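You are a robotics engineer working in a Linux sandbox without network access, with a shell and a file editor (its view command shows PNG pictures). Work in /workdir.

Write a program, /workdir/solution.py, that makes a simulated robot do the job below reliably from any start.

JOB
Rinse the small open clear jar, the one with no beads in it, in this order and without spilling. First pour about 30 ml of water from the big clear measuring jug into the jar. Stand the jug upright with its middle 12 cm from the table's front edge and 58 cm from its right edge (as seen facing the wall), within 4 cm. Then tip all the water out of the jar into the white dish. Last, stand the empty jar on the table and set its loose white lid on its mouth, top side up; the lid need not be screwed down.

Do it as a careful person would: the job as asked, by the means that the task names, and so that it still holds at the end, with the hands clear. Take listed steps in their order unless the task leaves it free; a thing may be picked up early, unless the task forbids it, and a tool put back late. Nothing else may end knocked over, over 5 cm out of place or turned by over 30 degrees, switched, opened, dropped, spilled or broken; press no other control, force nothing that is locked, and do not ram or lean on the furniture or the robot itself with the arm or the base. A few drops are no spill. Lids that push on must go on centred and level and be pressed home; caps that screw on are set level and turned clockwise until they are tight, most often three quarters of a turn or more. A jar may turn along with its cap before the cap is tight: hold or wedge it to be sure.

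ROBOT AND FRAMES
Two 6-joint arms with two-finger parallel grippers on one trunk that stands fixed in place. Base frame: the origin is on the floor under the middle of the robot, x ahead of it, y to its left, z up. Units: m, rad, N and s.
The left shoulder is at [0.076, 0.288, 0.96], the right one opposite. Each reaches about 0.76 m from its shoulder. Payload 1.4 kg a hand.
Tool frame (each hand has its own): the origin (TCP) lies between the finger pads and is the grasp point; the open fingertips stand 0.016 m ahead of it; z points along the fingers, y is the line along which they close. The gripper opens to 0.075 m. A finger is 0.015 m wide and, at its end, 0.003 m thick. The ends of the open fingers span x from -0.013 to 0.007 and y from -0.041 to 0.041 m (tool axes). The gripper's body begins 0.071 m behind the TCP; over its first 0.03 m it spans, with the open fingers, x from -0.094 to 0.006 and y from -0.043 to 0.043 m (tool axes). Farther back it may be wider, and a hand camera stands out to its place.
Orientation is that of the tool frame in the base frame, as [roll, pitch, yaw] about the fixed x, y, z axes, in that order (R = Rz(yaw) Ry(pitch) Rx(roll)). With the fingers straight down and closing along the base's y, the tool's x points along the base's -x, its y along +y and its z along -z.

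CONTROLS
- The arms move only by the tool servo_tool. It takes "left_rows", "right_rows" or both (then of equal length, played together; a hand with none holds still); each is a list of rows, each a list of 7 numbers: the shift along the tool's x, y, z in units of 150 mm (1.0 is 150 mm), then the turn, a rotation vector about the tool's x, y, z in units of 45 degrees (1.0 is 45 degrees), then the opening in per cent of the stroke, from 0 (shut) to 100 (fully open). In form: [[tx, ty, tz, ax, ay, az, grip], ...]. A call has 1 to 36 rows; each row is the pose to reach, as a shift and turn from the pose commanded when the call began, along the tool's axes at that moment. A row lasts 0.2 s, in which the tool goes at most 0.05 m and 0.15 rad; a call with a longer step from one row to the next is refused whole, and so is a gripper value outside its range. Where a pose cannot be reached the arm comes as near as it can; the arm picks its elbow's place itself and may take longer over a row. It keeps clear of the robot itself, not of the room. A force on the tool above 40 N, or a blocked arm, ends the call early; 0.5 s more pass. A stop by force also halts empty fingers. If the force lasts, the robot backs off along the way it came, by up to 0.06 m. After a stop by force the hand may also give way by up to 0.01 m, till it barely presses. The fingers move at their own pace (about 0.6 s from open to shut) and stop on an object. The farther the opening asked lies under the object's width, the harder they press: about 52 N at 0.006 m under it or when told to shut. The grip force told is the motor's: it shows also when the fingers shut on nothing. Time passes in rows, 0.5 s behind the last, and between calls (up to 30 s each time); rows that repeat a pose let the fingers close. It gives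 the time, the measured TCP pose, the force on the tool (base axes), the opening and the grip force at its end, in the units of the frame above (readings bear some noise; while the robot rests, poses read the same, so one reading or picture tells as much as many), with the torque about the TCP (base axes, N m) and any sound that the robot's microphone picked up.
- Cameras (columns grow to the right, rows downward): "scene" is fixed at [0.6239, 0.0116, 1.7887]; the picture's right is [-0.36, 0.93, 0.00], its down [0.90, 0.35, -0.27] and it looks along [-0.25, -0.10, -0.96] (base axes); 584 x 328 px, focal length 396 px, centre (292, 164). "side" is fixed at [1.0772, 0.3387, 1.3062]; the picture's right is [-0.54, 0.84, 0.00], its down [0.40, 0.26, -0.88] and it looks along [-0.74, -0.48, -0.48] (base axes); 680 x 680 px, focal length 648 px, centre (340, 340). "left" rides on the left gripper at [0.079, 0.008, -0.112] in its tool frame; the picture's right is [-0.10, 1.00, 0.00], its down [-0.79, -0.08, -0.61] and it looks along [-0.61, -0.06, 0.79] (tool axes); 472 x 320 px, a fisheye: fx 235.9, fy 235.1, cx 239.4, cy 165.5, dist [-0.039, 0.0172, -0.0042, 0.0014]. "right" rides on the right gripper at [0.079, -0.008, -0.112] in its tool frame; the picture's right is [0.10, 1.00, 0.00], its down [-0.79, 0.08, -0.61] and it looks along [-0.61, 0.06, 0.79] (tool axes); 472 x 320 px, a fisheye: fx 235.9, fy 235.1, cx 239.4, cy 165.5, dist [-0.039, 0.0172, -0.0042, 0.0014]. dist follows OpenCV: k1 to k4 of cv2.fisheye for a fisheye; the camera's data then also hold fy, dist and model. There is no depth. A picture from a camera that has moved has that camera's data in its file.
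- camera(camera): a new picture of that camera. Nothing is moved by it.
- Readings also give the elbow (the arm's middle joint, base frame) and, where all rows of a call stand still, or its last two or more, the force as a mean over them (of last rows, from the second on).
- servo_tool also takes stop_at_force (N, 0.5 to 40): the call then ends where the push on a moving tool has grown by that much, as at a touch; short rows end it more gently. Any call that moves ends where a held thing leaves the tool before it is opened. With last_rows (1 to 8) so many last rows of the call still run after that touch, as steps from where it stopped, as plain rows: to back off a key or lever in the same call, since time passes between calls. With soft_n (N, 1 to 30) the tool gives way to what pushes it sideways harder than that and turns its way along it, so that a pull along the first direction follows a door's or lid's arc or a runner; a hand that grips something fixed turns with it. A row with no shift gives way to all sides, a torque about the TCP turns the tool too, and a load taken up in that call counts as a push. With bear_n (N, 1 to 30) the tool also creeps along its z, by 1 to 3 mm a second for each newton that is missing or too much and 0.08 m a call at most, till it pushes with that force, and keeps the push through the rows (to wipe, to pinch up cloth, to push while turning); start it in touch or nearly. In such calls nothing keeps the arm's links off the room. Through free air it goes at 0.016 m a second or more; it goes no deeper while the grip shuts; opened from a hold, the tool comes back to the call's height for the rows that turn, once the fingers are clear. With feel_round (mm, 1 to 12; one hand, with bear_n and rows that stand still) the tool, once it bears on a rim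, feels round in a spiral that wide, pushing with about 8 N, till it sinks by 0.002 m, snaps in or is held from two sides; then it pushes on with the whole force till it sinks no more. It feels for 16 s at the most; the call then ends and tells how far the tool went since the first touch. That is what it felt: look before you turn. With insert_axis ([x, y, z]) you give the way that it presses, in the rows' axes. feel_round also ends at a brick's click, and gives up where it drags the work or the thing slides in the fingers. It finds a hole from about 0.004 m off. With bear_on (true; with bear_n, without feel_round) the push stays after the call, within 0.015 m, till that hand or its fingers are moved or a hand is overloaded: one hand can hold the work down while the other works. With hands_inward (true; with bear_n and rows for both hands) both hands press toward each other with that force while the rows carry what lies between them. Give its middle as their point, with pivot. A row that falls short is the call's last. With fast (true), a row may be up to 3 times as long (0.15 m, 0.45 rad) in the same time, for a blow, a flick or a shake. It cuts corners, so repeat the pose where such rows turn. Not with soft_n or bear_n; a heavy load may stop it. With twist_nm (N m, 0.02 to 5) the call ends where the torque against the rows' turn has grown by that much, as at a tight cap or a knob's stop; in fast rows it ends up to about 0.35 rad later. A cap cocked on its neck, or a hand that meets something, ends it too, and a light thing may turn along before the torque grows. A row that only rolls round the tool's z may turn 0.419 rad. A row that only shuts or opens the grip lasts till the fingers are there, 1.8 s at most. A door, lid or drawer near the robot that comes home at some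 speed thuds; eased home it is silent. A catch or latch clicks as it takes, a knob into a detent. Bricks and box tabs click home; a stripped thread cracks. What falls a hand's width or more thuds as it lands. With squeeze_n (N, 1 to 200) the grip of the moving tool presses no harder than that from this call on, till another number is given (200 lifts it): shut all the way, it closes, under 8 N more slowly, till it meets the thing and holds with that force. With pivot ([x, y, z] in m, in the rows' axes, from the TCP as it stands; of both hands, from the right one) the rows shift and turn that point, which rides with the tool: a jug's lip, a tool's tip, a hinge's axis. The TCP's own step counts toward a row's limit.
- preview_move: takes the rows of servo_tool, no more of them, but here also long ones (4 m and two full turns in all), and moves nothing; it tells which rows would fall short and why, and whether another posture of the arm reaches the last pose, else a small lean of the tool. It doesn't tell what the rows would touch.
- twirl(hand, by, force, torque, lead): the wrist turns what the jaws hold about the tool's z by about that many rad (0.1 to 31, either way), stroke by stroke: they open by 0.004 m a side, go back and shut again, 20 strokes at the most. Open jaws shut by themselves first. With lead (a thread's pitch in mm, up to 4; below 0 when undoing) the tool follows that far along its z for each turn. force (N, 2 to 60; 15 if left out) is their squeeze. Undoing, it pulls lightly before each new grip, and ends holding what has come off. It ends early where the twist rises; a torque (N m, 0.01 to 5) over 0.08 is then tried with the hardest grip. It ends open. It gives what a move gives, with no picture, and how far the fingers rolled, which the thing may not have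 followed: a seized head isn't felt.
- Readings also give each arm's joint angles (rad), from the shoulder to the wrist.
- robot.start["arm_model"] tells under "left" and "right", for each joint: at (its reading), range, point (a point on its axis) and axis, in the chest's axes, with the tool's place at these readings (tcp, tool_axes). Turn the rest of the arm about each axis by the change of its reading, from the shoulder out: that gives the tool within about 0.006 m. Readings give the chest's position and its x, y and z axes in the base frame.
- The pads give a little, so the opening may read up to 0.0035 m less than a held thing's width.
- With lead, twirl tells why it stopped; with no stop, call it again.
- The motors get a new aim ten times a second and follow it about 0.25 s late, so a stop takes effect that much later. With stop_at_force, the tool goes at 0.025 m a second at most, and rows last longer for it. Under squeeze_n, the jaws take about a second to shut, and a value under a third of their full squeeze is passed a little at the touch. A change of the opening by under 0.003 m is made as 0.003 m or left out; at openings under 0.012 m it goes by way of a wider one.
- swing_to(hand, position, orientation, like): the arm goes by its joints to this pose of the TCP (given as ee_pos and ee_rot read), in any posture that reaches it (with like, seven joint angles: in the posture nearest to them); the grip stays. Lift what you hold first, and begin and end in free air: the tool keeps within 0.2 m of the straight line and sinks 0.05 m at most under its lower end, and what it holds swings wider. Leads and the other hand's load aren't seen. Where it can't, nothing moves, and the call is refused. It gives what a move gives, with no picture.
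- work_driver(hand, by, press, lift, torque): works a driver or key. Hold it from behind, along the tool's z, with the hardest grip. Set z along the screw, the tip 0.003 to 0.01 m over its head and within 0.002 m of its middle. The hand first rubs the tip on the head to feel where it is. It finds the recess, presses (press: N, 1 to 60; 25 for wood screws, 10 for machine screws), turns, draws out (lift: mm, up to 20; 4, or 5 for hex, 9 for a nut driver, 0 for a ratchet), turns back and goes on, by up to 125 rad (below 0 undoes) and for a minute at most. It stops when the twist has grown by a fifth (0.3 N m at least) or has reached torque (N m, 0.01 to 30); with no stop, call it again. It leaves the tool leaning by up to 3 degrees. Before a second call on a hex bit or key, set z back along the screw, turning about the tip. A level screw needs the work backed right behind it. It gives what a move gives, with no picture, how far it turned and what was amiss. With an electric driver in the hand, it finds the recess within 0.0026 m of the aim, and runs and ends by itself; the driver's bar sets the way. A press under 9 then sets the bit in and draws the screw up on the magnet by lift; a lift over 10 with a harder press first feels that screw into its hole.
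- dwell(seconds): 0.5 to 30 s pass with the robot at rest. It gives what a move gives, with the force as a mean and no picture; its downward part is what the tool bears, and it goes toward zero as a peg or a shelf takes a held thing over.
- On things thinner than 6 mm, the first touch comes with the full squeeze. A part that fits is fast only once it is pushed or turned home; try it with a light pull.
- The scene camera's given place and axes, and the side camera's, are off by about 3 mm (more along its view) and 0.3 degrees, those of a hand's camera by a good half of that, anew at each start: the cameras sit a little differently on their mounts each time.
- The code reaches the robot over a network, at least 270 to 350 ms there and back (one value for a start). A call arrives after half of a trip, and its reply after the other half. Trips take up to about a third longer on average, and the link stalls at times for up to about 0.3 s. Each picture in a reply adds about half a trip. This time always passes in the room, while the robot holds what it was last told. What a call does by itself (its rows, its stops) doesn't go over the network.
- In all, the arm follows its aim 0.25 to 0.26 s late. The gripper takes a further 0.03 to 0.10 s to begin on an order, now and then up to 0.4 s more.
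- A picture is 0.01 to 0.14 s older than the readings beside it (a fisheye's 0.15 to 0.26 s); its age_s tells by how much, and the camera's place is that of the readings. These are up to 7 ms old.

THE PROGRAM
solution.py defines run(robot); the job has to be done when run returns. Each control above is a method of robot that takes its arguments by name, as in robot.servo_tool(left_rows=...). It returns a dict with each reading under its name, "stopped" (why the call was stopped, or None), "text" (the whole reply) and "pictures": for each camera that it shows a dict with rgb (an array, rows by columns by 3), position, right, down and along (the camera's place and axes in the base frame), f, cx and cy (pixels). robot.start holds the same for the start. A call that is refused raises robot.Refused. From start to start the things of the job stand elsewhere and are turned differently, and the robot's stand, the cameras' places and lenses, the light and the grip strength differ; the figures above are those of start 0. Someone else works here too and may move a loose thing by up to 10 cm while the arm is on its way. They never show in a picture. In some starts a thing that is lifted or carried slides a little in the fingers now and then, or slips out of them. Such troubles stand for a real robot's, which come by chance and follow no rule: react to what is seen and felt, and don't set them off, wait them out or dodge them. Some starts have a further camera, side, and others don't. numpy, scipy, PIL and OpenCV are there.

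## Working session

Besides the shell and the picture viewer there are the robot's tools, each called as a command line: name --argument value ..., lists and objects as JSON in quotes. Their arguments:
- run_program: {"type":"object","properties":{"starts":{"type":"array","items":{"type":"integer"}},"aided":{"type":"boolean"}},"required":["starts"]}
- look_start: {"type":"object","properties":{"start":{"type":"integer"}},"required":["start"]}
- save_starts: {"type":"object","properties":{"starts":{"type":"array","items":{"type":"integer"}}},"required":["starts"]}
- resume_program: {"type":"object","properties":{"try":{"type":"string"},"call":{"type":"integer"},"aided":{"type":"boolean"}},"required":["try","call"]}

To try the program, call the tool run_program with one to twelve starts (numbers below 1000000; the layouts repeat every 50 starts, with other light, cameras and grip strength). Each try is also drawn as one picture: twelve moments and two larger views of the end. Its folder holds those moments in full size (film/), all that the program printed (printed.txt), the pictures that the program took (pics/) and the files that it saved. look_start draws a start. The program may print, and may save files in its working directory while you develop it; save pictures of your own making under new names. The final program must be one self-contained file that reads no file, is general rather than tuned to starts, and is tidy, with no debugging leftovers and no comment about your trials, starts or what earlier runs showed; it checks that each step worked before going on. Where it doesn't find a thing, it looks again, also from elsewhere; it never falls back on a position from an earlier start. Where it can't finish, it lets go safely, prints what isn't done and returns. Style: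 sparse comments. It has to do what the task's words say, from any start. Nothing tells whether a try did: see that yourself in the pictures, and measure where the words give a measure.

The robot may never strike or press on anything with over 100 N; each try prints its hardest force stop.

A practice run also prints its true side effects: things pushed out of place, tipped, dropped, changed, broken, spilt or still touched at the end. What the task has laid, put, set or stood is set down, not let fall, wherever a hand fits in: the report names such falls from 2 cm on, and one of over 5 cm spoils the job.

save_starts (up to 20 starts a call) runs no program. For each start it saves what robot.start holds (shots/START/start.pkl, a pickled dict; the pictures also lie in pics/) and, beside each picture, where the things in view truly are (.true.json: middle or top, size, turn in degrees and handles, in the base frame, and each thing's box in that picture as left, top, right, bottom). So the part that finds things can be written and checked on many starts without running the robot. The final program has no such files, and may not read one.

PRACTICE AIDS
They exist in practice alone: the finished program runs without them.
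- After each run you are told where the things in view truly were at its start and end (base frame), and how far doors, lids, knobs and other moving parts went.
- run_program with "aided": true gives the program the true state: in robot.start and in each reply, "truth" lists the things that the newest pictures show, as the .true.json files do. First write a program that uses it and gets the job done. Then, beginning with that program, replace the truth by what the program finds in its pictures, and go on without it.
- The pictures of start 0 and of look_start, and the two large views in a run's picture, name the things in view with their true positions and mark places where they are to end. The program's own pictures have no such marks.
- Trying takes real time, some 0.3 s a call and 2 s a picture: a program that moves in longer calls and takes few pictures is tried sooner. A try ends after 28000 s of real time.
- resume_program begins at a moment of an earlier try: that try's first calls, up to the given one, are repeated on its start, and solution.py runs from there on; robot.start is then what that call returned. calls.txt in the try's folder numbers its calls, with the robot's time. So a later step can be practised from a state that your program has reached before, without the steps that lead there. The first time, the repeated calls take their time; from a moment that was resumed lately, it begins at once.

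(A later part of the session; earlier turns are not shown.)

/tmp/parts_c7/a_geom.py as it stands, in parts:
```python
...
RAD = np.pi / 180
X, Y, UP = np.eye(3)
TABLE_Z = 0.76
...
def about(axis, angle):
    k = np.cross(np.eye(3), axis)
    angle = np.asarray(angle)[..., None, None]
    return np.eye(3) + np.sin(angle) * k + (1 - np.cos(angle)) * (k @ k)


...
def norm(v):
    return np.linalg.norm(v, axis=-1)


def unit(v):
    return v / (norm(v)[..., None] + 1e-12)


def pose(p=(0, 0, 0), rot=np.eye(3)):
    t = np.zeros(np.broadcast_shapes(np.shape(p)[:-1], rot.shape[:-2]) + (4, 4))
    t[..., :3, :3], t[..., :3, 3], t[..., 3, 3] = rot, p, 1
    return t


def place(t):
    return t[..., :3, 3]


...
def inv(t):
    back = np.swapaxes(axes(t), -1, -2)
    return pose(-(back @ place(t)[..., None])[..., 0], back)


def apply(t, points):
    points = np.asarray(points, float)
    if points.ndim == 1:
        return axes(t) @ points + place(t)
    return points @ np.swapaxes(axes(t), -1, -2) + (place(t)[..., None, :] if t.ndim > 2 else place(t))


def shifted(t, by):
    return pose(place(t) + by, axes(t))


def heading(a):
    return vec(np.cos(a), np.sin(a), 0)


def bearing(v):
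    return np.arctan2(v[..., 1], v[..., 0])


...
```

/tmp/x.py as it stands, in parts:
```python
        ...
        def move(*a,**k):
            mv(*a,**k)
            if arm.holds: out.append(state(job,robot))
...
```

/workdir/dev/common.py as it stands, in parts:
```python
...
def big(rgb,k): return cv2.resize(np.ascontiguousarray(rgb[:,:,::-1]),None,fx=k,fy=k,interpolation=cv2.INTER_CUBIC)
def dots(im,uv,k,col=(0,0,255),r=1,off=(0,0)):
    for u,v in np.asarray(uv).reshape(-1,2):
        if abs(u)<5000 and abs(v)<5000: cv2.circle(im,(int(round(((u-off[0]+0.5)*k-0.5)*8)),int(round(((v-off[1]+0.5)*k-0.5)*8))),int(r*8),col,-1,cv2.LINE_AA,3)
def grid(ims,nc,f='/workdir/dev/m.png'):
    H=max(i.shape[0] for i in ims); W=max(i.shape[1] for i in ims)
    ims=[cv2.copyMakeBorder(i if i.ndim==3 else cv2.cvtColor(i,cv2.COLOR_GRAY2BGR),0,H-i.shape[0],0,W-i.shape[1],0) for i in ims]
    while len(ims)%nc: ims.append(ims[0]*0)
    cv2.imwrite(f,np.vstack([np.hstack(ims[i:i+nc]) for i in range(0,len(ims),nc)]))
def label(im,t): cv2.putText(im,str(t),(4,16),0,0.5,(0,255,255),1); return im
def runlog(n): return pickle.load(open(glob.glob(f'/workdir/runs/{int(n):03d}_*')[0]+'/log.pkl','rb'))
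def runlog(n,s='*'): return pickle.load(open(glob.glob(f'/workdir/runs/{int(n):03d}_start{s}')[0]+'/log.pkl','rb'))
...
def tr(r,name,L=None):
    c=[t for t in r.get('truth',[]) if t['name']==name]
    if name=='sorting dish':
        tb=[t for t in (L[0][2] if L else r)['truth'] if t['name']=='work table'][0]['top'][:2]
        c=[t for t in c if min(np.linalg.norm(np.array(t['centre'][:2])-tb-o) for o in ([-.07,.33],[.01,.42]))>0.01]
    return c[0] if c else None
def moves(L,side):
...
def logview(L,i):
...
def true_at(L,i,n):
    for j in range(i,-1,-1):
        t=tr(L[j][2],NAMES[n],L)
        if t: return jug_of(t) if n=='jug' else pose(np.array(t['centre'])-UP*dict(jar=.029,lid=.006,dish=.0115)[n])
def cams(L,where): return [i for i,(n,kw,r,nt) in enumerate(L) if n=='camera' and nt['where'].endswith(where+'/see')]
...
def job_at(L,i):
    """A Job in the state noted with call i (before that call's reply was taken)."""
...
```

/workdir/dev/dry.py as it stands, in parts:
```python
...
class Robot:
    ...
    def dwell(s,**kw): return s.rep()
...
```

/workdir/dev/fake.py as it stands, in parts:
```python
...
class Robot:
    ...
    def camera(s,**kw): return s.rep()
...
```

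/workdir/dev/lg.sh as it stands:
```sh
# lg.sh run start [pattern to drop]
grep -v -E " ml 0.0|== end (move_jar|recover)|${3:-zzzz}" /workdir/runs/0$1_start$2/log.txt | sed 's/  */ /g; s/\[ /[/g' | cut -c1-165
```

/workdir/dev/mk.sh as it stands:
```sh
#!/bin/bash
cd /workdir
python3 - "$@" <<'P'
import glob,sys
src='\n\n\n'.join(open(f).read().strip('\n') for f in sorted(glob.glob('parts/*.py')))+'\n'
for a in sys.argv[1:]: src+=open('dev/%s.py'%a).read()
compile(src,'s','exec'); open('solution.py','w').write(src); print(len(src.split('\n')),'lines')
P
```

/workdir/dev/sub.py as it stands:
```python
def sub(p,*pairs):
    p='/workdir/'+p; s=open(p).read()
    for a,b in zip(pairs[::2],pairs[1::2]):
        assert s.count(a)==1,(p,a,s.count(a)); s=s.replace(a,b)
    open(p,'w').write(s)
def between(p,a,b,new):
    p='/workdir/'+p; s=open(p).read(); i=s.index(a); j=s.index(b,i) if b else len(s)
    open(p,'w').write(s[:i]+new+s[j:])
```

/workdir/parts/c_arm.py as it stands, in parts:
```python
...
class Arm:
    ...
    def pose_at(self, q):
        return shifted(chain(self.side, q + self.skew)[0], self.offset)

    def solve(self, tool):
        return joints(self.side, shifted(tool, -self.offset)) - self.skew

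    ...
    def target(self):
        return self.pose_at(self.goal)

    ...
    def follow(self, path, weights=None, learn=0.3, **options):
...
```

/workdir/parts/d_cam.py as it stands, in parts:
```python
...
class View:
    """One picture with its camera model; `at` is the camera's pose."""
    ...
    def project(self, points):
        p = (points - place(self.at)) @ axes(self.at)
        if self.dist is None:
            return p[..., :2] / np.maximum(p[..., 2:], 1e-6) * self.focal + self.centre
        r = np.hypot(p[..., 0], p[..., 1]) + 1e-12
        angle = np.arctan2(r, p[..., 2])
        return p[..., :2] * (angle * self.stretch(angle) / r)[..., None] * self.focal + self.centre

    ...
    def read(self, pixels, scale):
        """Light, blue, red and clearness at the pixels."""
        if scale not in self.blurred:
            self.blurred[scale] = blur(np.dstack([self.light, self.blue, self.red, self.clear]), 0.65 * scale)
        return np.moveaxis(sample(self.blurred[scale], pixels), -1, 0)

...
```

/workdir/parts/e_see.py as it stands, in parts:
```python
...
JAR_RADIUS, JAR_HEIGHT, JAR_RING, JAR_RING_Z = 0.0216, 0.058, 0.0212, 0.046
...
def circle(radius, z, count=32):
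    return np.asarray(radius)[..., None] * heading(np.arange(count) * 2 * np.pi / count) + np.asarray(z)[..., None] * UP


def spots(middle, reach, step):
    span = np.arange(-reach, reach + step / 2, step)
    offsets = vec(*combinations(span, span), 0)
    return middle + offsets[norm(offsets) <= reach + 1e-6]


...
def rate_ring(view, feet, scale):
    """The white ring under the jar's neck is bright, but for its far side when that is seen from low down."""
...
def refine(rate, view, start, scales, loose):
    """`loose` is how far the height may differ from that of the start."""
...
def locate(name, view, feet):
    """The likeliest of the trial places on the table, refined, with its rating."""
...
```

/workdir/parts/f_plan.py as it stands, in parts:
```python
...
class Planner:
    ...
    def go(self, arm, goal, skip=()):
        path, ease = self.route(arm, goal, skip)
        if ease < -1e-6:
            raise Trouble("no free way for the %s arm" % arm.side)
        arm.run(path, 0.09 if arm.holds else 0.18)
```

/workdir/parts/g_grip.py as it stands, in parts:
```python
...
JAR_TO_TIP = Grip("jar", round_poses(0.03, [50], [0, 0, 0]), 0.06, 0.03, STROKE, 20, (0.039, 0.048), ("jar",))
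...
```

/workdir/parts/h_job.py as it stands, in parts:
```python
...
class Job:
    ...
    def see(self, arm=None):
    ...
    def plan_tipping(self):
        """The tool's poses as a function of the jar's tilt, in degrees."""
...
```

View /workdir/dev/m.png

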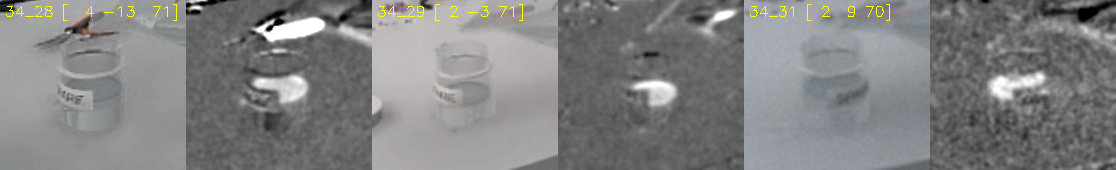

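```bash
cd /workdir; ls runs/034_start29/film; cat > dev/pud2.py <<'E'
exec(open('/workdir/dev/common.py').read())
ims=[]
for a in sys.argv[1:]:
    run,s=map(int,a.split('_')); L=runlog(run,s); v=logview(L,14)
    F=sorted(glob.glob('/workdir/runs/%03d_start%d/film/*'%(run,s))); F=[f for f in F if cv2.imread(f).shape[:2]==v.rgb.shape[:2]]
    e=View(dict(L[14][2]['pictures']['scene'],rgb=cv2.imread(F[-1])[:,:,::-1]))
    idx=[i for i,l in enumerate(L) if l[0]=='servo_tool' and l[3]['where']=='empty' and len(l[1].get('left_rows',[]))==14]
    i=idx[-1]; J=job_at(L,i); arm=J.left; path=[m for m in moves(L,'left') if m[0]==i][0][1]
    jar=arm.pose_at(path)@arm.held; low=apply(jar,UP*JAR_HEIGHT)+0.0195*unit(np.cross(jar[:,:3,2],np.cross(jar[:,:3,2],UP)))
    d=place(true_at(L,i,'dish')) if 'truth' in L[0][2] else place(L[i][3]['things']['dish']); way=bearing(jar[8,:3,2])
    print(a,'lip z',((low[:,2]-TABLE_Z)*1e3).round()[[5,8,10,11,13]],'lip-dish',((low[8]-d)@about(UP,way)*1e3).round()[:2],'way %.0f'%(way/RAD))
    t=tr(L[i+1][2],'spare bead jar')
    c=v.project(d).astype(int); c=np.clip(c,50,[534,278]); sl=np.s_[c[1]-50:c[1]+50,c[0]-50:c[0]+50]
    im=big(e.rgb[sl],3); dots(im,v.project(d+heading(way)*np.linspace(.06,.09,5)[:,None]),3,off=(c[0]-50,c[1]-50))
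    ims.append(label(im,a))
grid(ims,5)
E
python3 dev/pud2.py 34_27 34_28 34_29 34_30 34_31 34_32 34_33 34_34 34_35 34_36
```

```text
00_0s.png
01_25s.png
02_53s.png
03_73s.png
04_99s.png
05_126s.png
06_155s.png
07_190s.png
08_221s.png
09_276s.png
10_344s.png
11_417s.pngTraceback (most recent call last):
  File "/workdir/dev/pud2.py", line 6, in <module>
    e=View(dict(L[14][2]['pictures']['scene'],rgb=cv2.imread(F[-1])[:,:,::-1]))
                                                             ~^^^^
IndexError: list index out of range
```

View /workdir/dev/m.png

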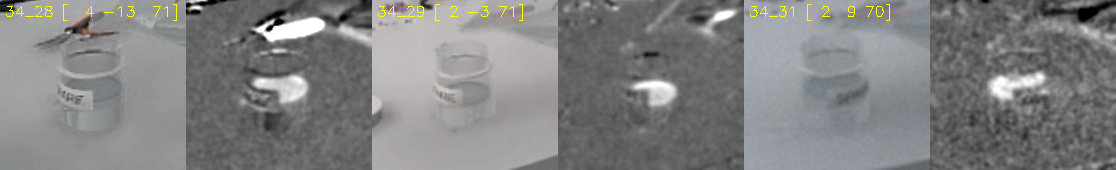

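```bash
cd /workdir; python3 - <<'E'
exec(open('dev/sub.py').read())
sub('dev/pud2.py',"; F=[f for f in F if cv2.imread(f).shape[:2]==v.rgb.shape[:2]]","","cv2.imread(F[-1])[:,:,::-1]","cv2.resize(cv2.imread(F[-1]),v.rgb.shape[1::-1],interpolation=cv2.INTER_CUBIC)[:,:,::-1]")
E
python3 dev/pud2.py 34_27 34_28 34_29 34_30 34_31 34_32 34_33 34_34 34_35 34_36
```

```text
34_27 lip z [52. 41. 50. 53. 54.] lip-dish [7. 0.] way -90
34_28 lip z [50. 39. 48. 51. 54.] lip-dish [ 7. -1.] way -110Traceback (most recent call last):
  File "/workdir/dev/pud2.py", line 4, in <module>
    run,s=map(int,a.split('_')); L=runlog(run,s); v=logview(L,14)
                                                    ~~~~~~~^^^^^^
  File "<string>", line 78, in logview
KeyError: 'camera'
```

View /workdir/dev/m.png

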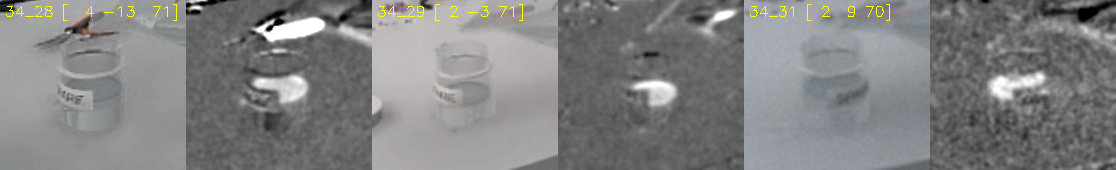

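```bash
cd /workdir; python3 - <<'E'
exec(open('dev/sub.py').read())
sub('dev/pud2.py',"v=logview(L,14)","k=[i for i,l in enumerate(L) if l[1].get('camera')=='scene'][0]; v=logview(L,k)","L[14][2]","L[k][2]")
E
rm dev/m.png; python3 dev/pud2.py 34_27 34_28 34_29 34_30 34_31 34_32 34_33 34_34 34_35 34_36
```

```text
34_27 lip z [52. 41. 50. 53. 54.] lip-dish [7. 0.] way -90
34_28 lip z [50. 39. 48. 51. 54.] lip-dish [ 7. -1.] way -110
34_29 lip z [50. 39. 48. 51. 52.] lip-dish [10.  0.] way -110
34_30 lip z [52. 43. 52. 55. 56.] lip-dish [ 9. -2.] way -100
34_31 lip z [50. 41. 50. 53. 54.] lip-dish [10. -3.] way 90
34_32 lip z [52. 43. 59. 63. 65.] lip-dish [9. 1.] way -120
34_33 lip z [50. 39. 48. 50. 52.] lip-dish [ 7. -0.] way 100
34_34 lip z [44. 30. 34. 36. 36.] lip-dish [146. 121.] way 122
34_35 lip z [54. 45. 53. 56. 58.] lip-dish [ 4. -1.] way 90
34_36 lip z [52. 43. 52. 55. 56.] lip-dish [7. 3.] way -90
```

View /workdir/dev/m.png

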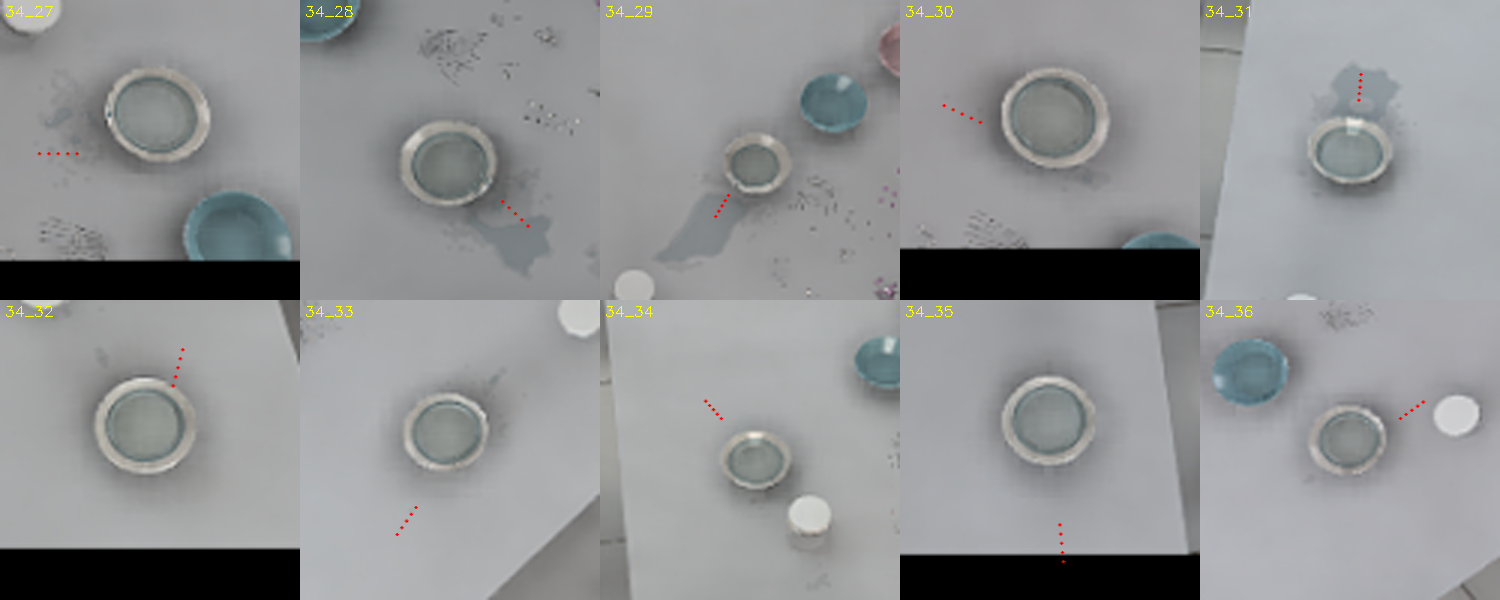

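```bash
cd /workdir; cat dev/res.py; for s in 28 29 31 33 30; do python3 - $s <<'E'
import sys; exec(open('/workdir/dev/common.py').read())
s=int(sys.argv[1]); L=runlog(34,s); print(s,[(i,l[0][:5],l[3]['where'][6:]) for i,l in enumerate(L) if l[3].get('where','').startswith('empty') and l[0]=='camera'])
E
done
```

```text
# res.py RUN START CALL file  : solution.py that restores the job at camera call CALL and runs test(job, robot) from file
exec(open('dev/common.py').read())
import zlib,base64,subprocess
run_,s,i=map(int,sys.argv[1:4]); L=runlog(run_,s); assert L[i][0]=='camera'
J=job_at(L,i); nt=L[i][3]
st=dict(arms=nt['arms'],things=L[i+1][3]['things'],level=nt['level'],shift=nt.get('shift',np.zeros(3)),front=J.table.front,right=J.table.right,clut=np.float16(J.table.to_clutter),truth0=L[0][2].get('truth'))
subprocess.run(['dev/mk.sh','hooks'])
open('solution.py','a').write('''
import zlib,base64
_ST=_pk.loads(zlib.decompress(base64.b64decode(%r)))
%s
def _run(robot):
    job=Job(robot); job.things.update(_ST['things']); job.level=_ST['level']; job.scene_shift=_ST['shift']; t=job.table; t.front,t.right,t.to_clutter=_ST['front'],_ST['right'],np.float32(_ST['clut'])
    for A in job.arms:
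        a=_ST['arms'][A.side]; A.calibrate(a['skew']); A.holds,A.held,A.weight,A.held_width=a['holds'],a['held'],a['weight'],A.width
        A.opening=0 if A.holds else A.width; A.start_over(robot.start[A.side+'_joint angles']); A.bias=a['bias']
    job.overview=job.see()
    try: test(job,robot)
    except Trouble as e: print('trouble',e)
_run2=run
def run(robot):
    if 'truth' in robot.start: robot.start['truth']=_ST['truth0']+robot.start['truth']
    _run2(robot)
'''%(base64.b64encode(zlib.compress(pickle.dumps(st))),open(sys.argv[4]).read()))
28 [(127, 'camer', 'look_down_at/see'), (129, 'camer', 'reach_for/see'), (134, 'camer', 'see'), (143, 'camer', 'see')]
29 [(152, 'camer', 'look_down_at/see'), (154, 'camer', 'reach_for/see'), (159, 'camer', 'see'), (168, 'camer', 'see')]
31 [(104, 'camer', 'look_down_at/see'), (106, 'camer', 'reach_for/see'), (112, 'camer', 'see'), (122, 'camer', 'see')]
33 [(131, 'camer', 'look_down_at/see'), (133, 'camer', 'reach_for/see'), (139, 'camer', 'see'), (148, 'camer', 'see')]
30 [(129, 'camer', 'look_down_at/see'), (131, 'camer', 'reach_for/see'), (136, 'camer', 'see'), (145, 'camer', 'see')]
```

```bash
cd /workdir; cat > /tmp/tip.py <<'E'
def test(job,robot):
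    arm=job.left; job.grips[arm]=JAR_TO_TIP
    t0=job.plan_tipping(); way=bearing((t0(90)@arm.held)[:3,2]); R=about(UP,way)
    tool=lambda t: shifted(t0(t),DX*1e-3*heading(way)+DZ*1e-3*UP)
    def look():
        r=robot.camera(camera='scene'); t=[t for t in r['truth'] if t['name']=='spare bead jar']
        if t: print('true-believed centre (fwd,side,z)',(np.array(t[0]['centre'])-apply(arm.tool@arm.held,.029*UP))@R*1e3,'tilt',t[0]['tilt'],'bel %.0f'%(np.arccos((arm.tool@arm.held)[2,2])/RAD),'track',(place(arm.tool)-place(arm.target))@R*1e3)
        return r
    print('dish believed-true',(place(job.things['dish'])-place(TRUE['dish']))@R*1e3,'spin %.0f'%(bearing((inv(t0(90)@arm.held)@pose(place(t0(90))+UP))[:3,3]-place(inv(t0(90)@arm.held)@t0(90)))/RAD))
    job.planner.go(arm,tool(33)); look()
    arm.follow(arm.solve(tool(TILTS)),learn=0)
    robot.dwell(seconds=3); look()
    arm.run(arm.solve(tool(np.linspace(118,30,20))),0.14)
    arm.move(shifted(arm.target,0.06*UP+0.13*heading(bearing(arm.target[:3,2])+np.pi)))
    v=job.see(); c=np.clip(v.project(place(TRUE['dish'])).astype(int),50,[534,278]); im=cv2.resize(v.rgb[c[1]-50:c[1]+50,c[0]-50:c[0]+50,::-1],None,fx=2.5,fy=2.5,interpolation=cv2.INTER_CUBIC)
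    for u in (v.project(place(TRUE['dish'])+heading(way)*np.array([.08,.09,.1])[:,None])-c+50)*2.5: cv2.circle(im,(int(u[0]),int(u[1])),1,(0,0,255),-1)
    cv2.putText(im,NAME,(3,14),0,.45,(0,255,255)); cv2.imwrite('tip.png',im)
E
cat > dev/tip.sh <<'E'
# tip.sh RUN START CALL DX DZ [tilts]
cd /workdir; (echo "DX=$4; DZ=$5; NAME='$2 dx$4 dz$5 $7'; TILTS=${6:-np.r_[35,39,np.arange(45,108,7.6),112,116,118]}"; cat /tmp/tip.py) > /tmp/x.py; python3 dev/res.py $1 $2 $3 /tmp/x.py
E
cat > dev/tips.py <<'E'
exec(open('/workdir/dev/common.py').read())
grid([cv2.imread(f) for f in sorted(glob.glob('/workdir/runs/*/tip.png'))[-int(sys.argv[1]):]],6)
E
bash dev/tip.sh 34 29 159 -10 0
```

```text
1605 lines
```

resume_program --try "034_start29" --call 159 --aided true

```text
start 29: the program ran to its end; ended at 352 s after 11 calls; force stops 0; side effects: jar spare is still touched; picture: runs/035_start29/film.png
truly, at the start (base frame, m): water jug middle [0.391, -0.311, 0.832], turned 68.0 degrees; spare bead jar middle [0.377, 0.014, 0.789], turned -159.0 degrees; work table top [0.7, 0.0, 0.76], turned -90.0 degrees; sorting dish middle [0.555, 0.232, 0.772], turned 7.0 degrees; jar lid middle [0.4, 0.1, 0.766], turned -90.0 degrees; sorting dish middle [0.63, 0.33, 0.772], turned -90.0 degrees; round-nose pliers handle middle [0.582, -0.105, 0.766], turned to -0.0 degrees (shut 0.0, open 15.0); round-nose pliers middle [0.607, -0.102, 0.766], turned -90.0 degrees
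truly, at the end (base frame, m): water jug middle [0.425, -0.157, 0.832], turned -110.0 degrees; spare bead jar middle [0.573, 0.39, 0.793], turned 153.0 degrees; work table top [0.7, 0.0, 0.76], turned -90.0 degrees; sorting dish middle [0.555, 0.232, 0.772], turned 7.0 degrees; jar lid middle [0.4, 0.1, 0.766], turned -90.0 degrees; sorting dish middle [0.633, 0.329, 0.772], turned -106.0 degrees; sorting dish middle [0.71, 0.42, 0.772], turned -90.0 degrees; kitchen scale tare button middle [0.574, 0.565, 0.779], slid to -0.0 (shut 0.0, open 0.002); kitchen scale middle [0.66, 0.62, 0.769], turned -90.0 degrees; teardrop pendant mould middle [0.8, 0.53, 0.764], turned -90.0 degrees; bead tub middle [0.885, 0.3, 0.78], turned -90.0 degrees; bead spoon middle [0.9, 0.395, 0.767], turned -2.0 degrees; bead tub lid middle [0.851, 0.142, 0.764], turned -90.0 degrees; resin lamp middle [0.93, 0.53, 0.79], turned -90.0 degrees; ink pad middle [1.025, 0.29, 0.768], turned -90.0 degrees
truly, parts that move: round-nose pliers handle turns from 0 (shut) to 15 (open) degrees: -0 at the start, -0 to -0 on the way, -0 at the end; kitchen scale tare button slides from 0 (shut) to 2 (open) mm: -0 at the start, -0 to -0 on the way, -0 at the end; flat-nose pliers handle turns from 0 (shut) to 24 (open) degrees: -0 at the start, -0 to -0 on the way, -0 at the end
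dish believed-true [ 3.6  0.2 -1.5] spin 140
true-believed centre (fwd,side,z) [-7.8 -0.9 11.2] tilt 32 bel 33 track [ 1.6 -3.2 -5.1]
true-believed centre (fwd,side,z) [10.5 -0.3  9.6] tilt 117 bel 117 track [ 1.3  0.2 -0.3]
```

```bash
cd /workdir; sed -i 's/0.06\*UP+0.13\*heading/0.1*UP+0.1*heading/' /tmp/tip.py; for s in 27 28 29 30 31 32 33 35 36; do echo "-- $s"; bash dev/lg.sh 34 $s | sed -n '/end stand_jug/,/end empty/p' | grep "confirm\|track\|MOVED" | cut -d' ' -f3- | sed 's/confirm //; s/True //; s/weight 0.0 //' | tr '\n' '|'; echo; done; bash dev/tip.sh 34 28 134 -10 0
```

```text
-- 27
dish 0.61/0.61 [0.5 -1. -0. ]|jar 0.44/0.44 [7.5 -11.4 0.6]|reach jar track [-2. 1.4 -1.5]|lift jar left w 0.0433 track [-1.3 0.8 -1.5]|dish 0.61/0.61 [2. -8.4 -0.1]|jar 0.48/0.47 [0. -5. -0.3]|
-- 28
dish 0.69/0.69 [-0.9 -0.9 -1.3]|jar 0.39/0.39 [7.8 -4.4 -3.3]|reach jar track [-1.5 0.9 -0.5]|lift jar left w 0.0441 track [-1.9 1.2 -4.7]|dish 0.60/0.60 [-1.5 -2.2 -1.4]|jar 0.63/0.63 [-0.6 -5. -1.2]|
-- 29
dish 0.68/0.68 [-1. -3.4 -1.5]|jar 0.51/0.51 [5.9 -11.7 -2.3]|reach jar track [-1. 1.5 -2.1]|lift jar left w 0.0440 track [-0.3 2.1 -2.8]|dish 0.39/0.39 [-4. -8.8 -1.5]|jar 0.59/0.59 [-1.6 -8. -0.1]|
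-- 30
dish 0.64/0.64 [-3.1 -2.2 0.3]|jar 0.52/0.51 [-1.4 -7.8 0.3]|reach jar track [-0.6 1. 0.6]|lift jar left w 0.0442 track [-1.2 2.2 -7.4]|dish 0.60/0.60 [-5.9 -7.1 0.3]|jar 0.67/0.67 [-6.8 -4.1 0.2]|
-- 31
dish 0.59/0.59 [1.4 3.6 -0.7]|jar 0.38/0.38 [9.3 -5.4 -0.2]|reach jar track [-0.7 0.6 -0.1]|lift jar left w 0.0433 track [-1.6 1. -7.1]|dish 0.53/0.53 [3.1 0.4 -0.7]|jar 0.33/0.33 [6.3 1.7 2.7]|
-- 32
dish 0.67/0.67 [-0.6 -3.8 -0.6]|jar 0.39/0.39 [0.2 -5.8 2.9]|reach jar track [-1.7 1.5 -1.9]|lift jar left w 0.0453 track [-2.9 2.4 -7.9]|dish 0.56/0.56 [-0.7 -7.4 -0.6]|jar 0.67/0.67 [-2. -7.8 2.5]|
-- 33
dish 0.63/0.63 [0.3 0.8 -0. ]|jar 0.66/0.66 [5.9 -6. -0.3]|reach jar track [-2.3 1.4 -1.7]|lift jar left w 0.0449 track [-2.1 1.3 -5.6]|dish 0.36/0.36 [2.3 -4.4 -0.2]|jar 0.58/0.58 [4.2 -2.1 0.5]|
-- 35
dish 0.65/0.65 [0.4 -2.2 2.3]|jar 0.50/0.50 [-0.8 -4.3 3.4]|reach jar track [-2.1 0.1 0.8]|lift jar left w 0.0446 track [-3.2 0.2 -10.5]|dish 0.59/0.59 [-1.1 -3.9 2.3]|jar 0.48/0.48 [0.9 -4.5 3.3]|
-- 36
dish 0.64/0.64 [2.2 -1.4 0.5]|jar 0.53/0.53 [3.7 -5.8 3.5]|reach jar track [-1.1 0.5 -0.3]|lift jar left w 0.0440 track [-2.3 1.4 -7.3]|dish 0.36/0.36 [1.3 -7.4 0.5]|jar 0.65/0.65 [-1. -4.6 1.7]|
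1605 lines
```

resume_program --try "034_start28" --call 134 --aided true

```text
start 28: the program ran to its end; ended at 327 s after 11 calls; force stops 0; side effects: jar spare is still touched; jar spare does not stay where it was left; picture: runs/036_start28/film.png
truly, at the start (base frame, m): water jug middle [0.55, -0.252, 0.832], turned 6.0 degrees; spare bead jar middle [0.492, 0.115, 0.789], turned 175.0 degrees; work table top [0.7, 0.05, 0.76], turned -90.0 degrees; sorting dish middle [0.533, 0.21, 0.772], turned -71.0 degrees; jar lid middle [0.4, 0.15, 0.766], turned -90.0 degrees; brass bangle middle [0.67, -0.37, 0.762], turned -90.0 degrees; sponge middle [0.63, -0.48, 0.776]; steel bangle middle [0.7, -0.285, 0.762], turned -90.0 degrees; round-nose pliers handle middle [0.582, -0.055, 0.766], turned to -0.0 degrees (shut 0.0, open 15.0); round-nose pliers middle [0.607, -0.051, 0.766], turned -90.0 degrees; gift box lid middle [0.82, -0.31, 0.781], turned -90.0 degrees; gift box middle [0.82, -0.31, 0.773], turned -90.0 degrees
truly, at the end (base frame, m): water jug middle [0.423, -0.118, 0.832], turned -122.0 degrees; spare bead jar middle [0.566, 0.36, 0.847], turned 105.0 degrees; work table top [0.7, 0.05, 0.76], turned -90.0 degrees; sorting dish middle [0.533, 0.21, 0.772], turned -71.0 degrees; jar lid middle [0.4, 0.15, 0.766], turned -90.0 degrees; sorting dish middle [0.63, 0.38, 0.772], turned -90.0 degrees; sorting dish middle [0.71, 0.47, 0.772], turned -90.0 degrees; kitchen scale tare button middle [0.574, 0.615, 0.779], slid to -0.0 (shut 0.0, open 0.002); ear hook middle [0.671, 0.07, 0.761], turned 9.0 degrees; ear hook middle [0.67, 0.069, 0.761], turned -166.0 degrees; bead tub lid middle [0.851, 0.192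, 0.764], turned -90.0 degrees; kitchen scale middle [0.66, 0.67, 0.769], turned -90.0 degrees; flat-nose pliers handle middle [0.784, 0.025, 0.764], turned to -0.0 degrees (shut 0.0, open 24.0); round-nose pliers handle middle [0.582, -0.055, 0.766], turned to -0.0 degrees (shut 0.0, open 15.0); round-nose pliers middle [0.607, -0.051, 0.766], turned -90.0 degrees; flat-nose pliers middle [0.789, -0.014, 0.765], turned -90.0 degrees
truly, parts that move: round-nose pliers handle turns from 0 (shut) to 15 (open) degrees: -0 at the start, -0 to -0 on the way, -0 at the end; kitchen scale tare button slides from 0 (shut) to 2 (open) mm: -0 at the start, -0 to -0 on the way, -0 at the end; cleaner time key slides from 0 (shut) to 2 (open) mm: -0 at the start, -0 to -0 on the way, -0 at the end; cleaner start key slides from 0 (shut) to 2 (open) mm: -0 at the start, -0 to -0 on the way, -0 at the end; cleaner lid turns from 0 (shut) to 100 (open) degrees: -0 at the start, -0 to -0 on the way, -0 at the end; flat-nose pliers handle turns from 0 (shut) to 24 (open) degrees: -0 at the start, -0 to -0 on the way, -0 at the end
dish believed-true [ 1.1 -0.5 -1.3] spin 150
true-believed centre (fwd,side,z) [-5.5 -2.   8.5] tilt 30 bel 33 track [ 0.1  0.2 -0.5]
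true-believed centre (fwd,side,z) [ 8.5 -1.   6.3] tilt 114 bel 117 track [-0.8 -0.8 -3.2]
```

```bash
cd /workdir; cat > /tmp/t.py <<'E'
exec(open('/workdir/dev/common.py').read())
ims=[]
for s in (27,28,29,31,33,35):
    L=runlog(34,s); i=cams(L,'empty/reach_for')[0]; v=logview(L,i); t=place(true_at(L,i,'jar')); b=place(L[i+1][3]['things']['jar'])
    c=v.project(t+.03*UP).astype(int); o=c-[45,55]; sub=v.rgb[o[1]:o[1]+110,o[0]:o[0]+90]
    sub=((sub-sub.mean())*2.5+128).clip(0,255).astype('u1'); im=big(sub,4.5)
    for f,col in((b,(0,0,255)),):
        for r,z in((JAR_RING,JAR_RING_Z),(JAR_RADIUS,.001),(.0195,JAR_HEIGHT)): dots(im,v.project(f+circle(r,z,24)),4.5,col,1,o)
    ims.append(label(im[::-1,::-1].copy(),s))
    d=t-place(v.at); R=about(UP,bearing(d))
    free=refine(rate_jar,v,b,(2.,1.),.05)
    print(s,'elev %.0f dist %.0f'%(np.arcsin(-unit(d)[2])/RAD,norm(d)*1e3),'err',((b-t)@R*1e3).round(1),'free',((free[0]-t)@R*1e3).round(1),'prior',((place(L[i][3]['things']['jar'])-t)@R*1e3).round(1),'skew',(v.arms['left'].skew[3:]/RAD).round(1))
grid(ims,3)
E
python3 /tmp/t.py
```

```text
27 elev 32 dist 189 err [13.1 -3.9  0.6] free [13.  -3.9  0.7] prior [ 5.2 -6.4 -1.3] skew [-0.5  1.5 -4.2]
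28 elev 32 dist 195 err [ 8.9  0.3 -3.3] free [11.6  0.6 -4.3] prior [ 1.1 -1.9 -0.7] skew [ 0.7 -0.5  2.6]
29 elev 32 dist 194 err [11.9 -5.3 -2.3] free [12.5 -5.4 -2.5] prior [ 1.8 -8.1  0.7] skew [ 2.  -0.2 -2.1]
31 elev 32 dist 194 err [10.4  2.7 -0.2] free [11.1  2.7 -0.4] prior [1.7 4.3 1.4] skew [0.2 0.2 2.5]
33 elev 33 dist 192 err [ 8.4 -0.4 -0.3] free [ 8.9 -0.5 -0.5] prior [ 4.  -1.1  1.2] skew [0.4 1.3 0.2]
35 elev 34 dist 194 err [ 4.2 -1.3  3.4] free [ 4.2 -1.3  3.4] prior [ 5.6 -1.   3.6] skew [-1.9 -0.2  3.1]
```

View /workdir/dev/m.png

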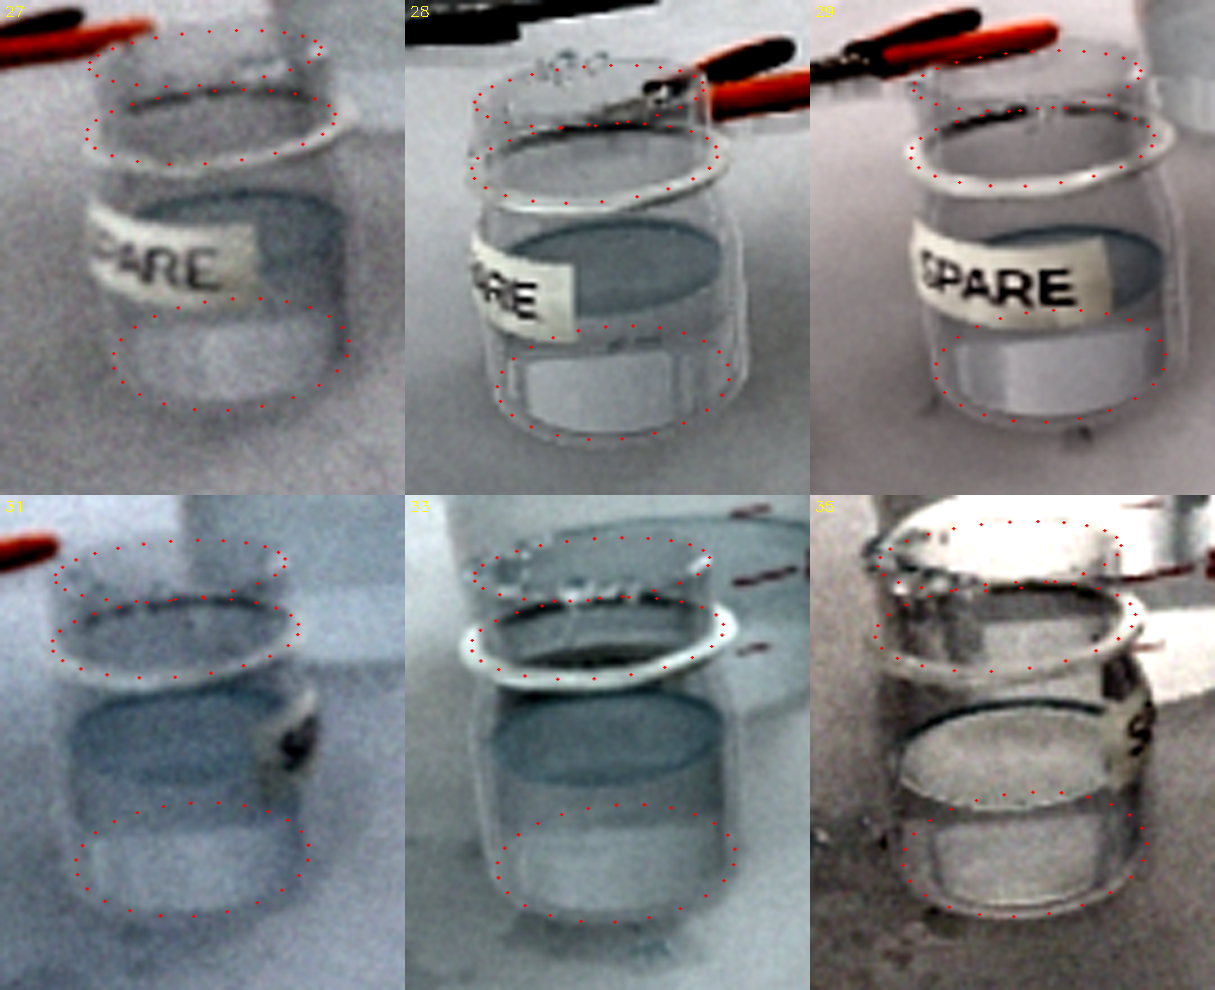

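```bash
cd /workdir; cat > /tmp/t.py <<'E'
exec(open('/workdir/dev/common.py').read())
ims=[]
for n,S in((30,range(11,17)),(31,(10,12,17,18,19,20,22,24,25,26)),(34,range(27,37))):
  for s in S:
    L=runlog(n,s); I=[i for i in cams(L,'empty') if L[i][1]['camera']=='scene']
    if not I: continue
    i=I[-1]; vm=logview(L,i); v=View(L[i][2]['pictures']['scene']); v.at=vm.at; A=vm.arms['left']; b=place(A.tool@A.held); R=about(UP,bearing(A.tool[:3,2]))
    t=tr(L[i][2],'spare bead jar'); t=np.array(t['centre'])-.029*UP if t else b*np.nan
    d=place(L[i][3]['things']['dish']); ds=locate('dish',vm,spots(d,.024,.003))[0]; dt=place(true_at(L,i,'dish'))
    F=spots(b+(ds-d)*[1,1,0],.02,.002); f,sc=refine(rate_ring,v,F[np.argmax(rate_ring(v,F,1.))],(1.,),.001)
    G=F[norm(F-f)>.007]
    print(n,s,'%.2f/%.2f'%(sc,rate_ring(v,G,1.).max()),'believed',(((b-d)-(t-dt))@R*1e3).round().astype(int)[:2],'seen',(((f-ds)-(t-dt))@R*1e3).round().astype(int)[:2])
    c=np.clip(v.project(b+.046*UP).astype(int),22,[561,305]); o=c-22; im=big(v.rgb[o[1]:o[1]+44,o[0]:o[0]+44],4); dots(im,v.project(f+circle(JAR_RING,JAR_RING_Z,10)),4,(0,0,255),1,o); ims.append(label(im,s))
grid(ims,9)
E
python3 /tmp/t.py
```

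```text
30 11 0.16/0.12 believed [0 1] seen [-8  1]
30 12 0.22/0.07 believed [-13   3] seen [-5  5]
30 13 0.21/0.10 believed [-9  1] seen [ 3 -4]
30 14 0.08/0.06 believed [-1  1] seen [ 9 13]
30 15 0.09/0.06 believed [-2  0] seen [15  2]
30 16 0.23/0.19 believed [11 -6] seen [  0 -20]
31 10 0.20/0.11 believed [ 4 -2] seen [-1  0]
31 12 0.21/0.19 believed [10  5] seen [10 11]
31 17 0.28/0.22 believed [ 2 -1] seen [5 2]
31 18 0.39/0.19 believed [ 4 -3] seen [-14   0]
31 19 0.27/0.19 believed [3 1] seen [ 5 -5]
31 20 0.17/0.13 believed [4 3] seen [-3 -2]
31 22 0.13/0.10 believed [ 0 -1] seen [-1 -3]
31 24 0.26/0.20 believed [-5  0] seen [ -2 -18]
31 25 0.12/0.05 believed [3 1] seen [ 8 -5]
31 26 0.18/0.15 believed [8 0] seen [  3 -18]
34 27 0.18/0.10 believed [5 1] seen [7 0]
34 28 0.13/0.09 believed [8 1] seen [  4 -17]
34 29 0.12/0.09 believed [9 1] seen [ 9 -2]
34 30 0.23/0.14 believed [4 1] seen [2 2]
34 31 0.18/0.15 believed [ 6 -4] seen [  9 -22]
34 32 0.31/0.09 believed [-2  0] seen [-1 -1]
34 33 0.22/0.14 believed [ 3 -1] seen [ 14 -13]
34 34 0.17/0.10 believed [-1  2] seen [11 -8]
34 35 0.15/0.11 believed [5 1] seen [-5  4]
34 36 0.27/0.18 believed [ 1 -3] seen [ 10 -15]
```

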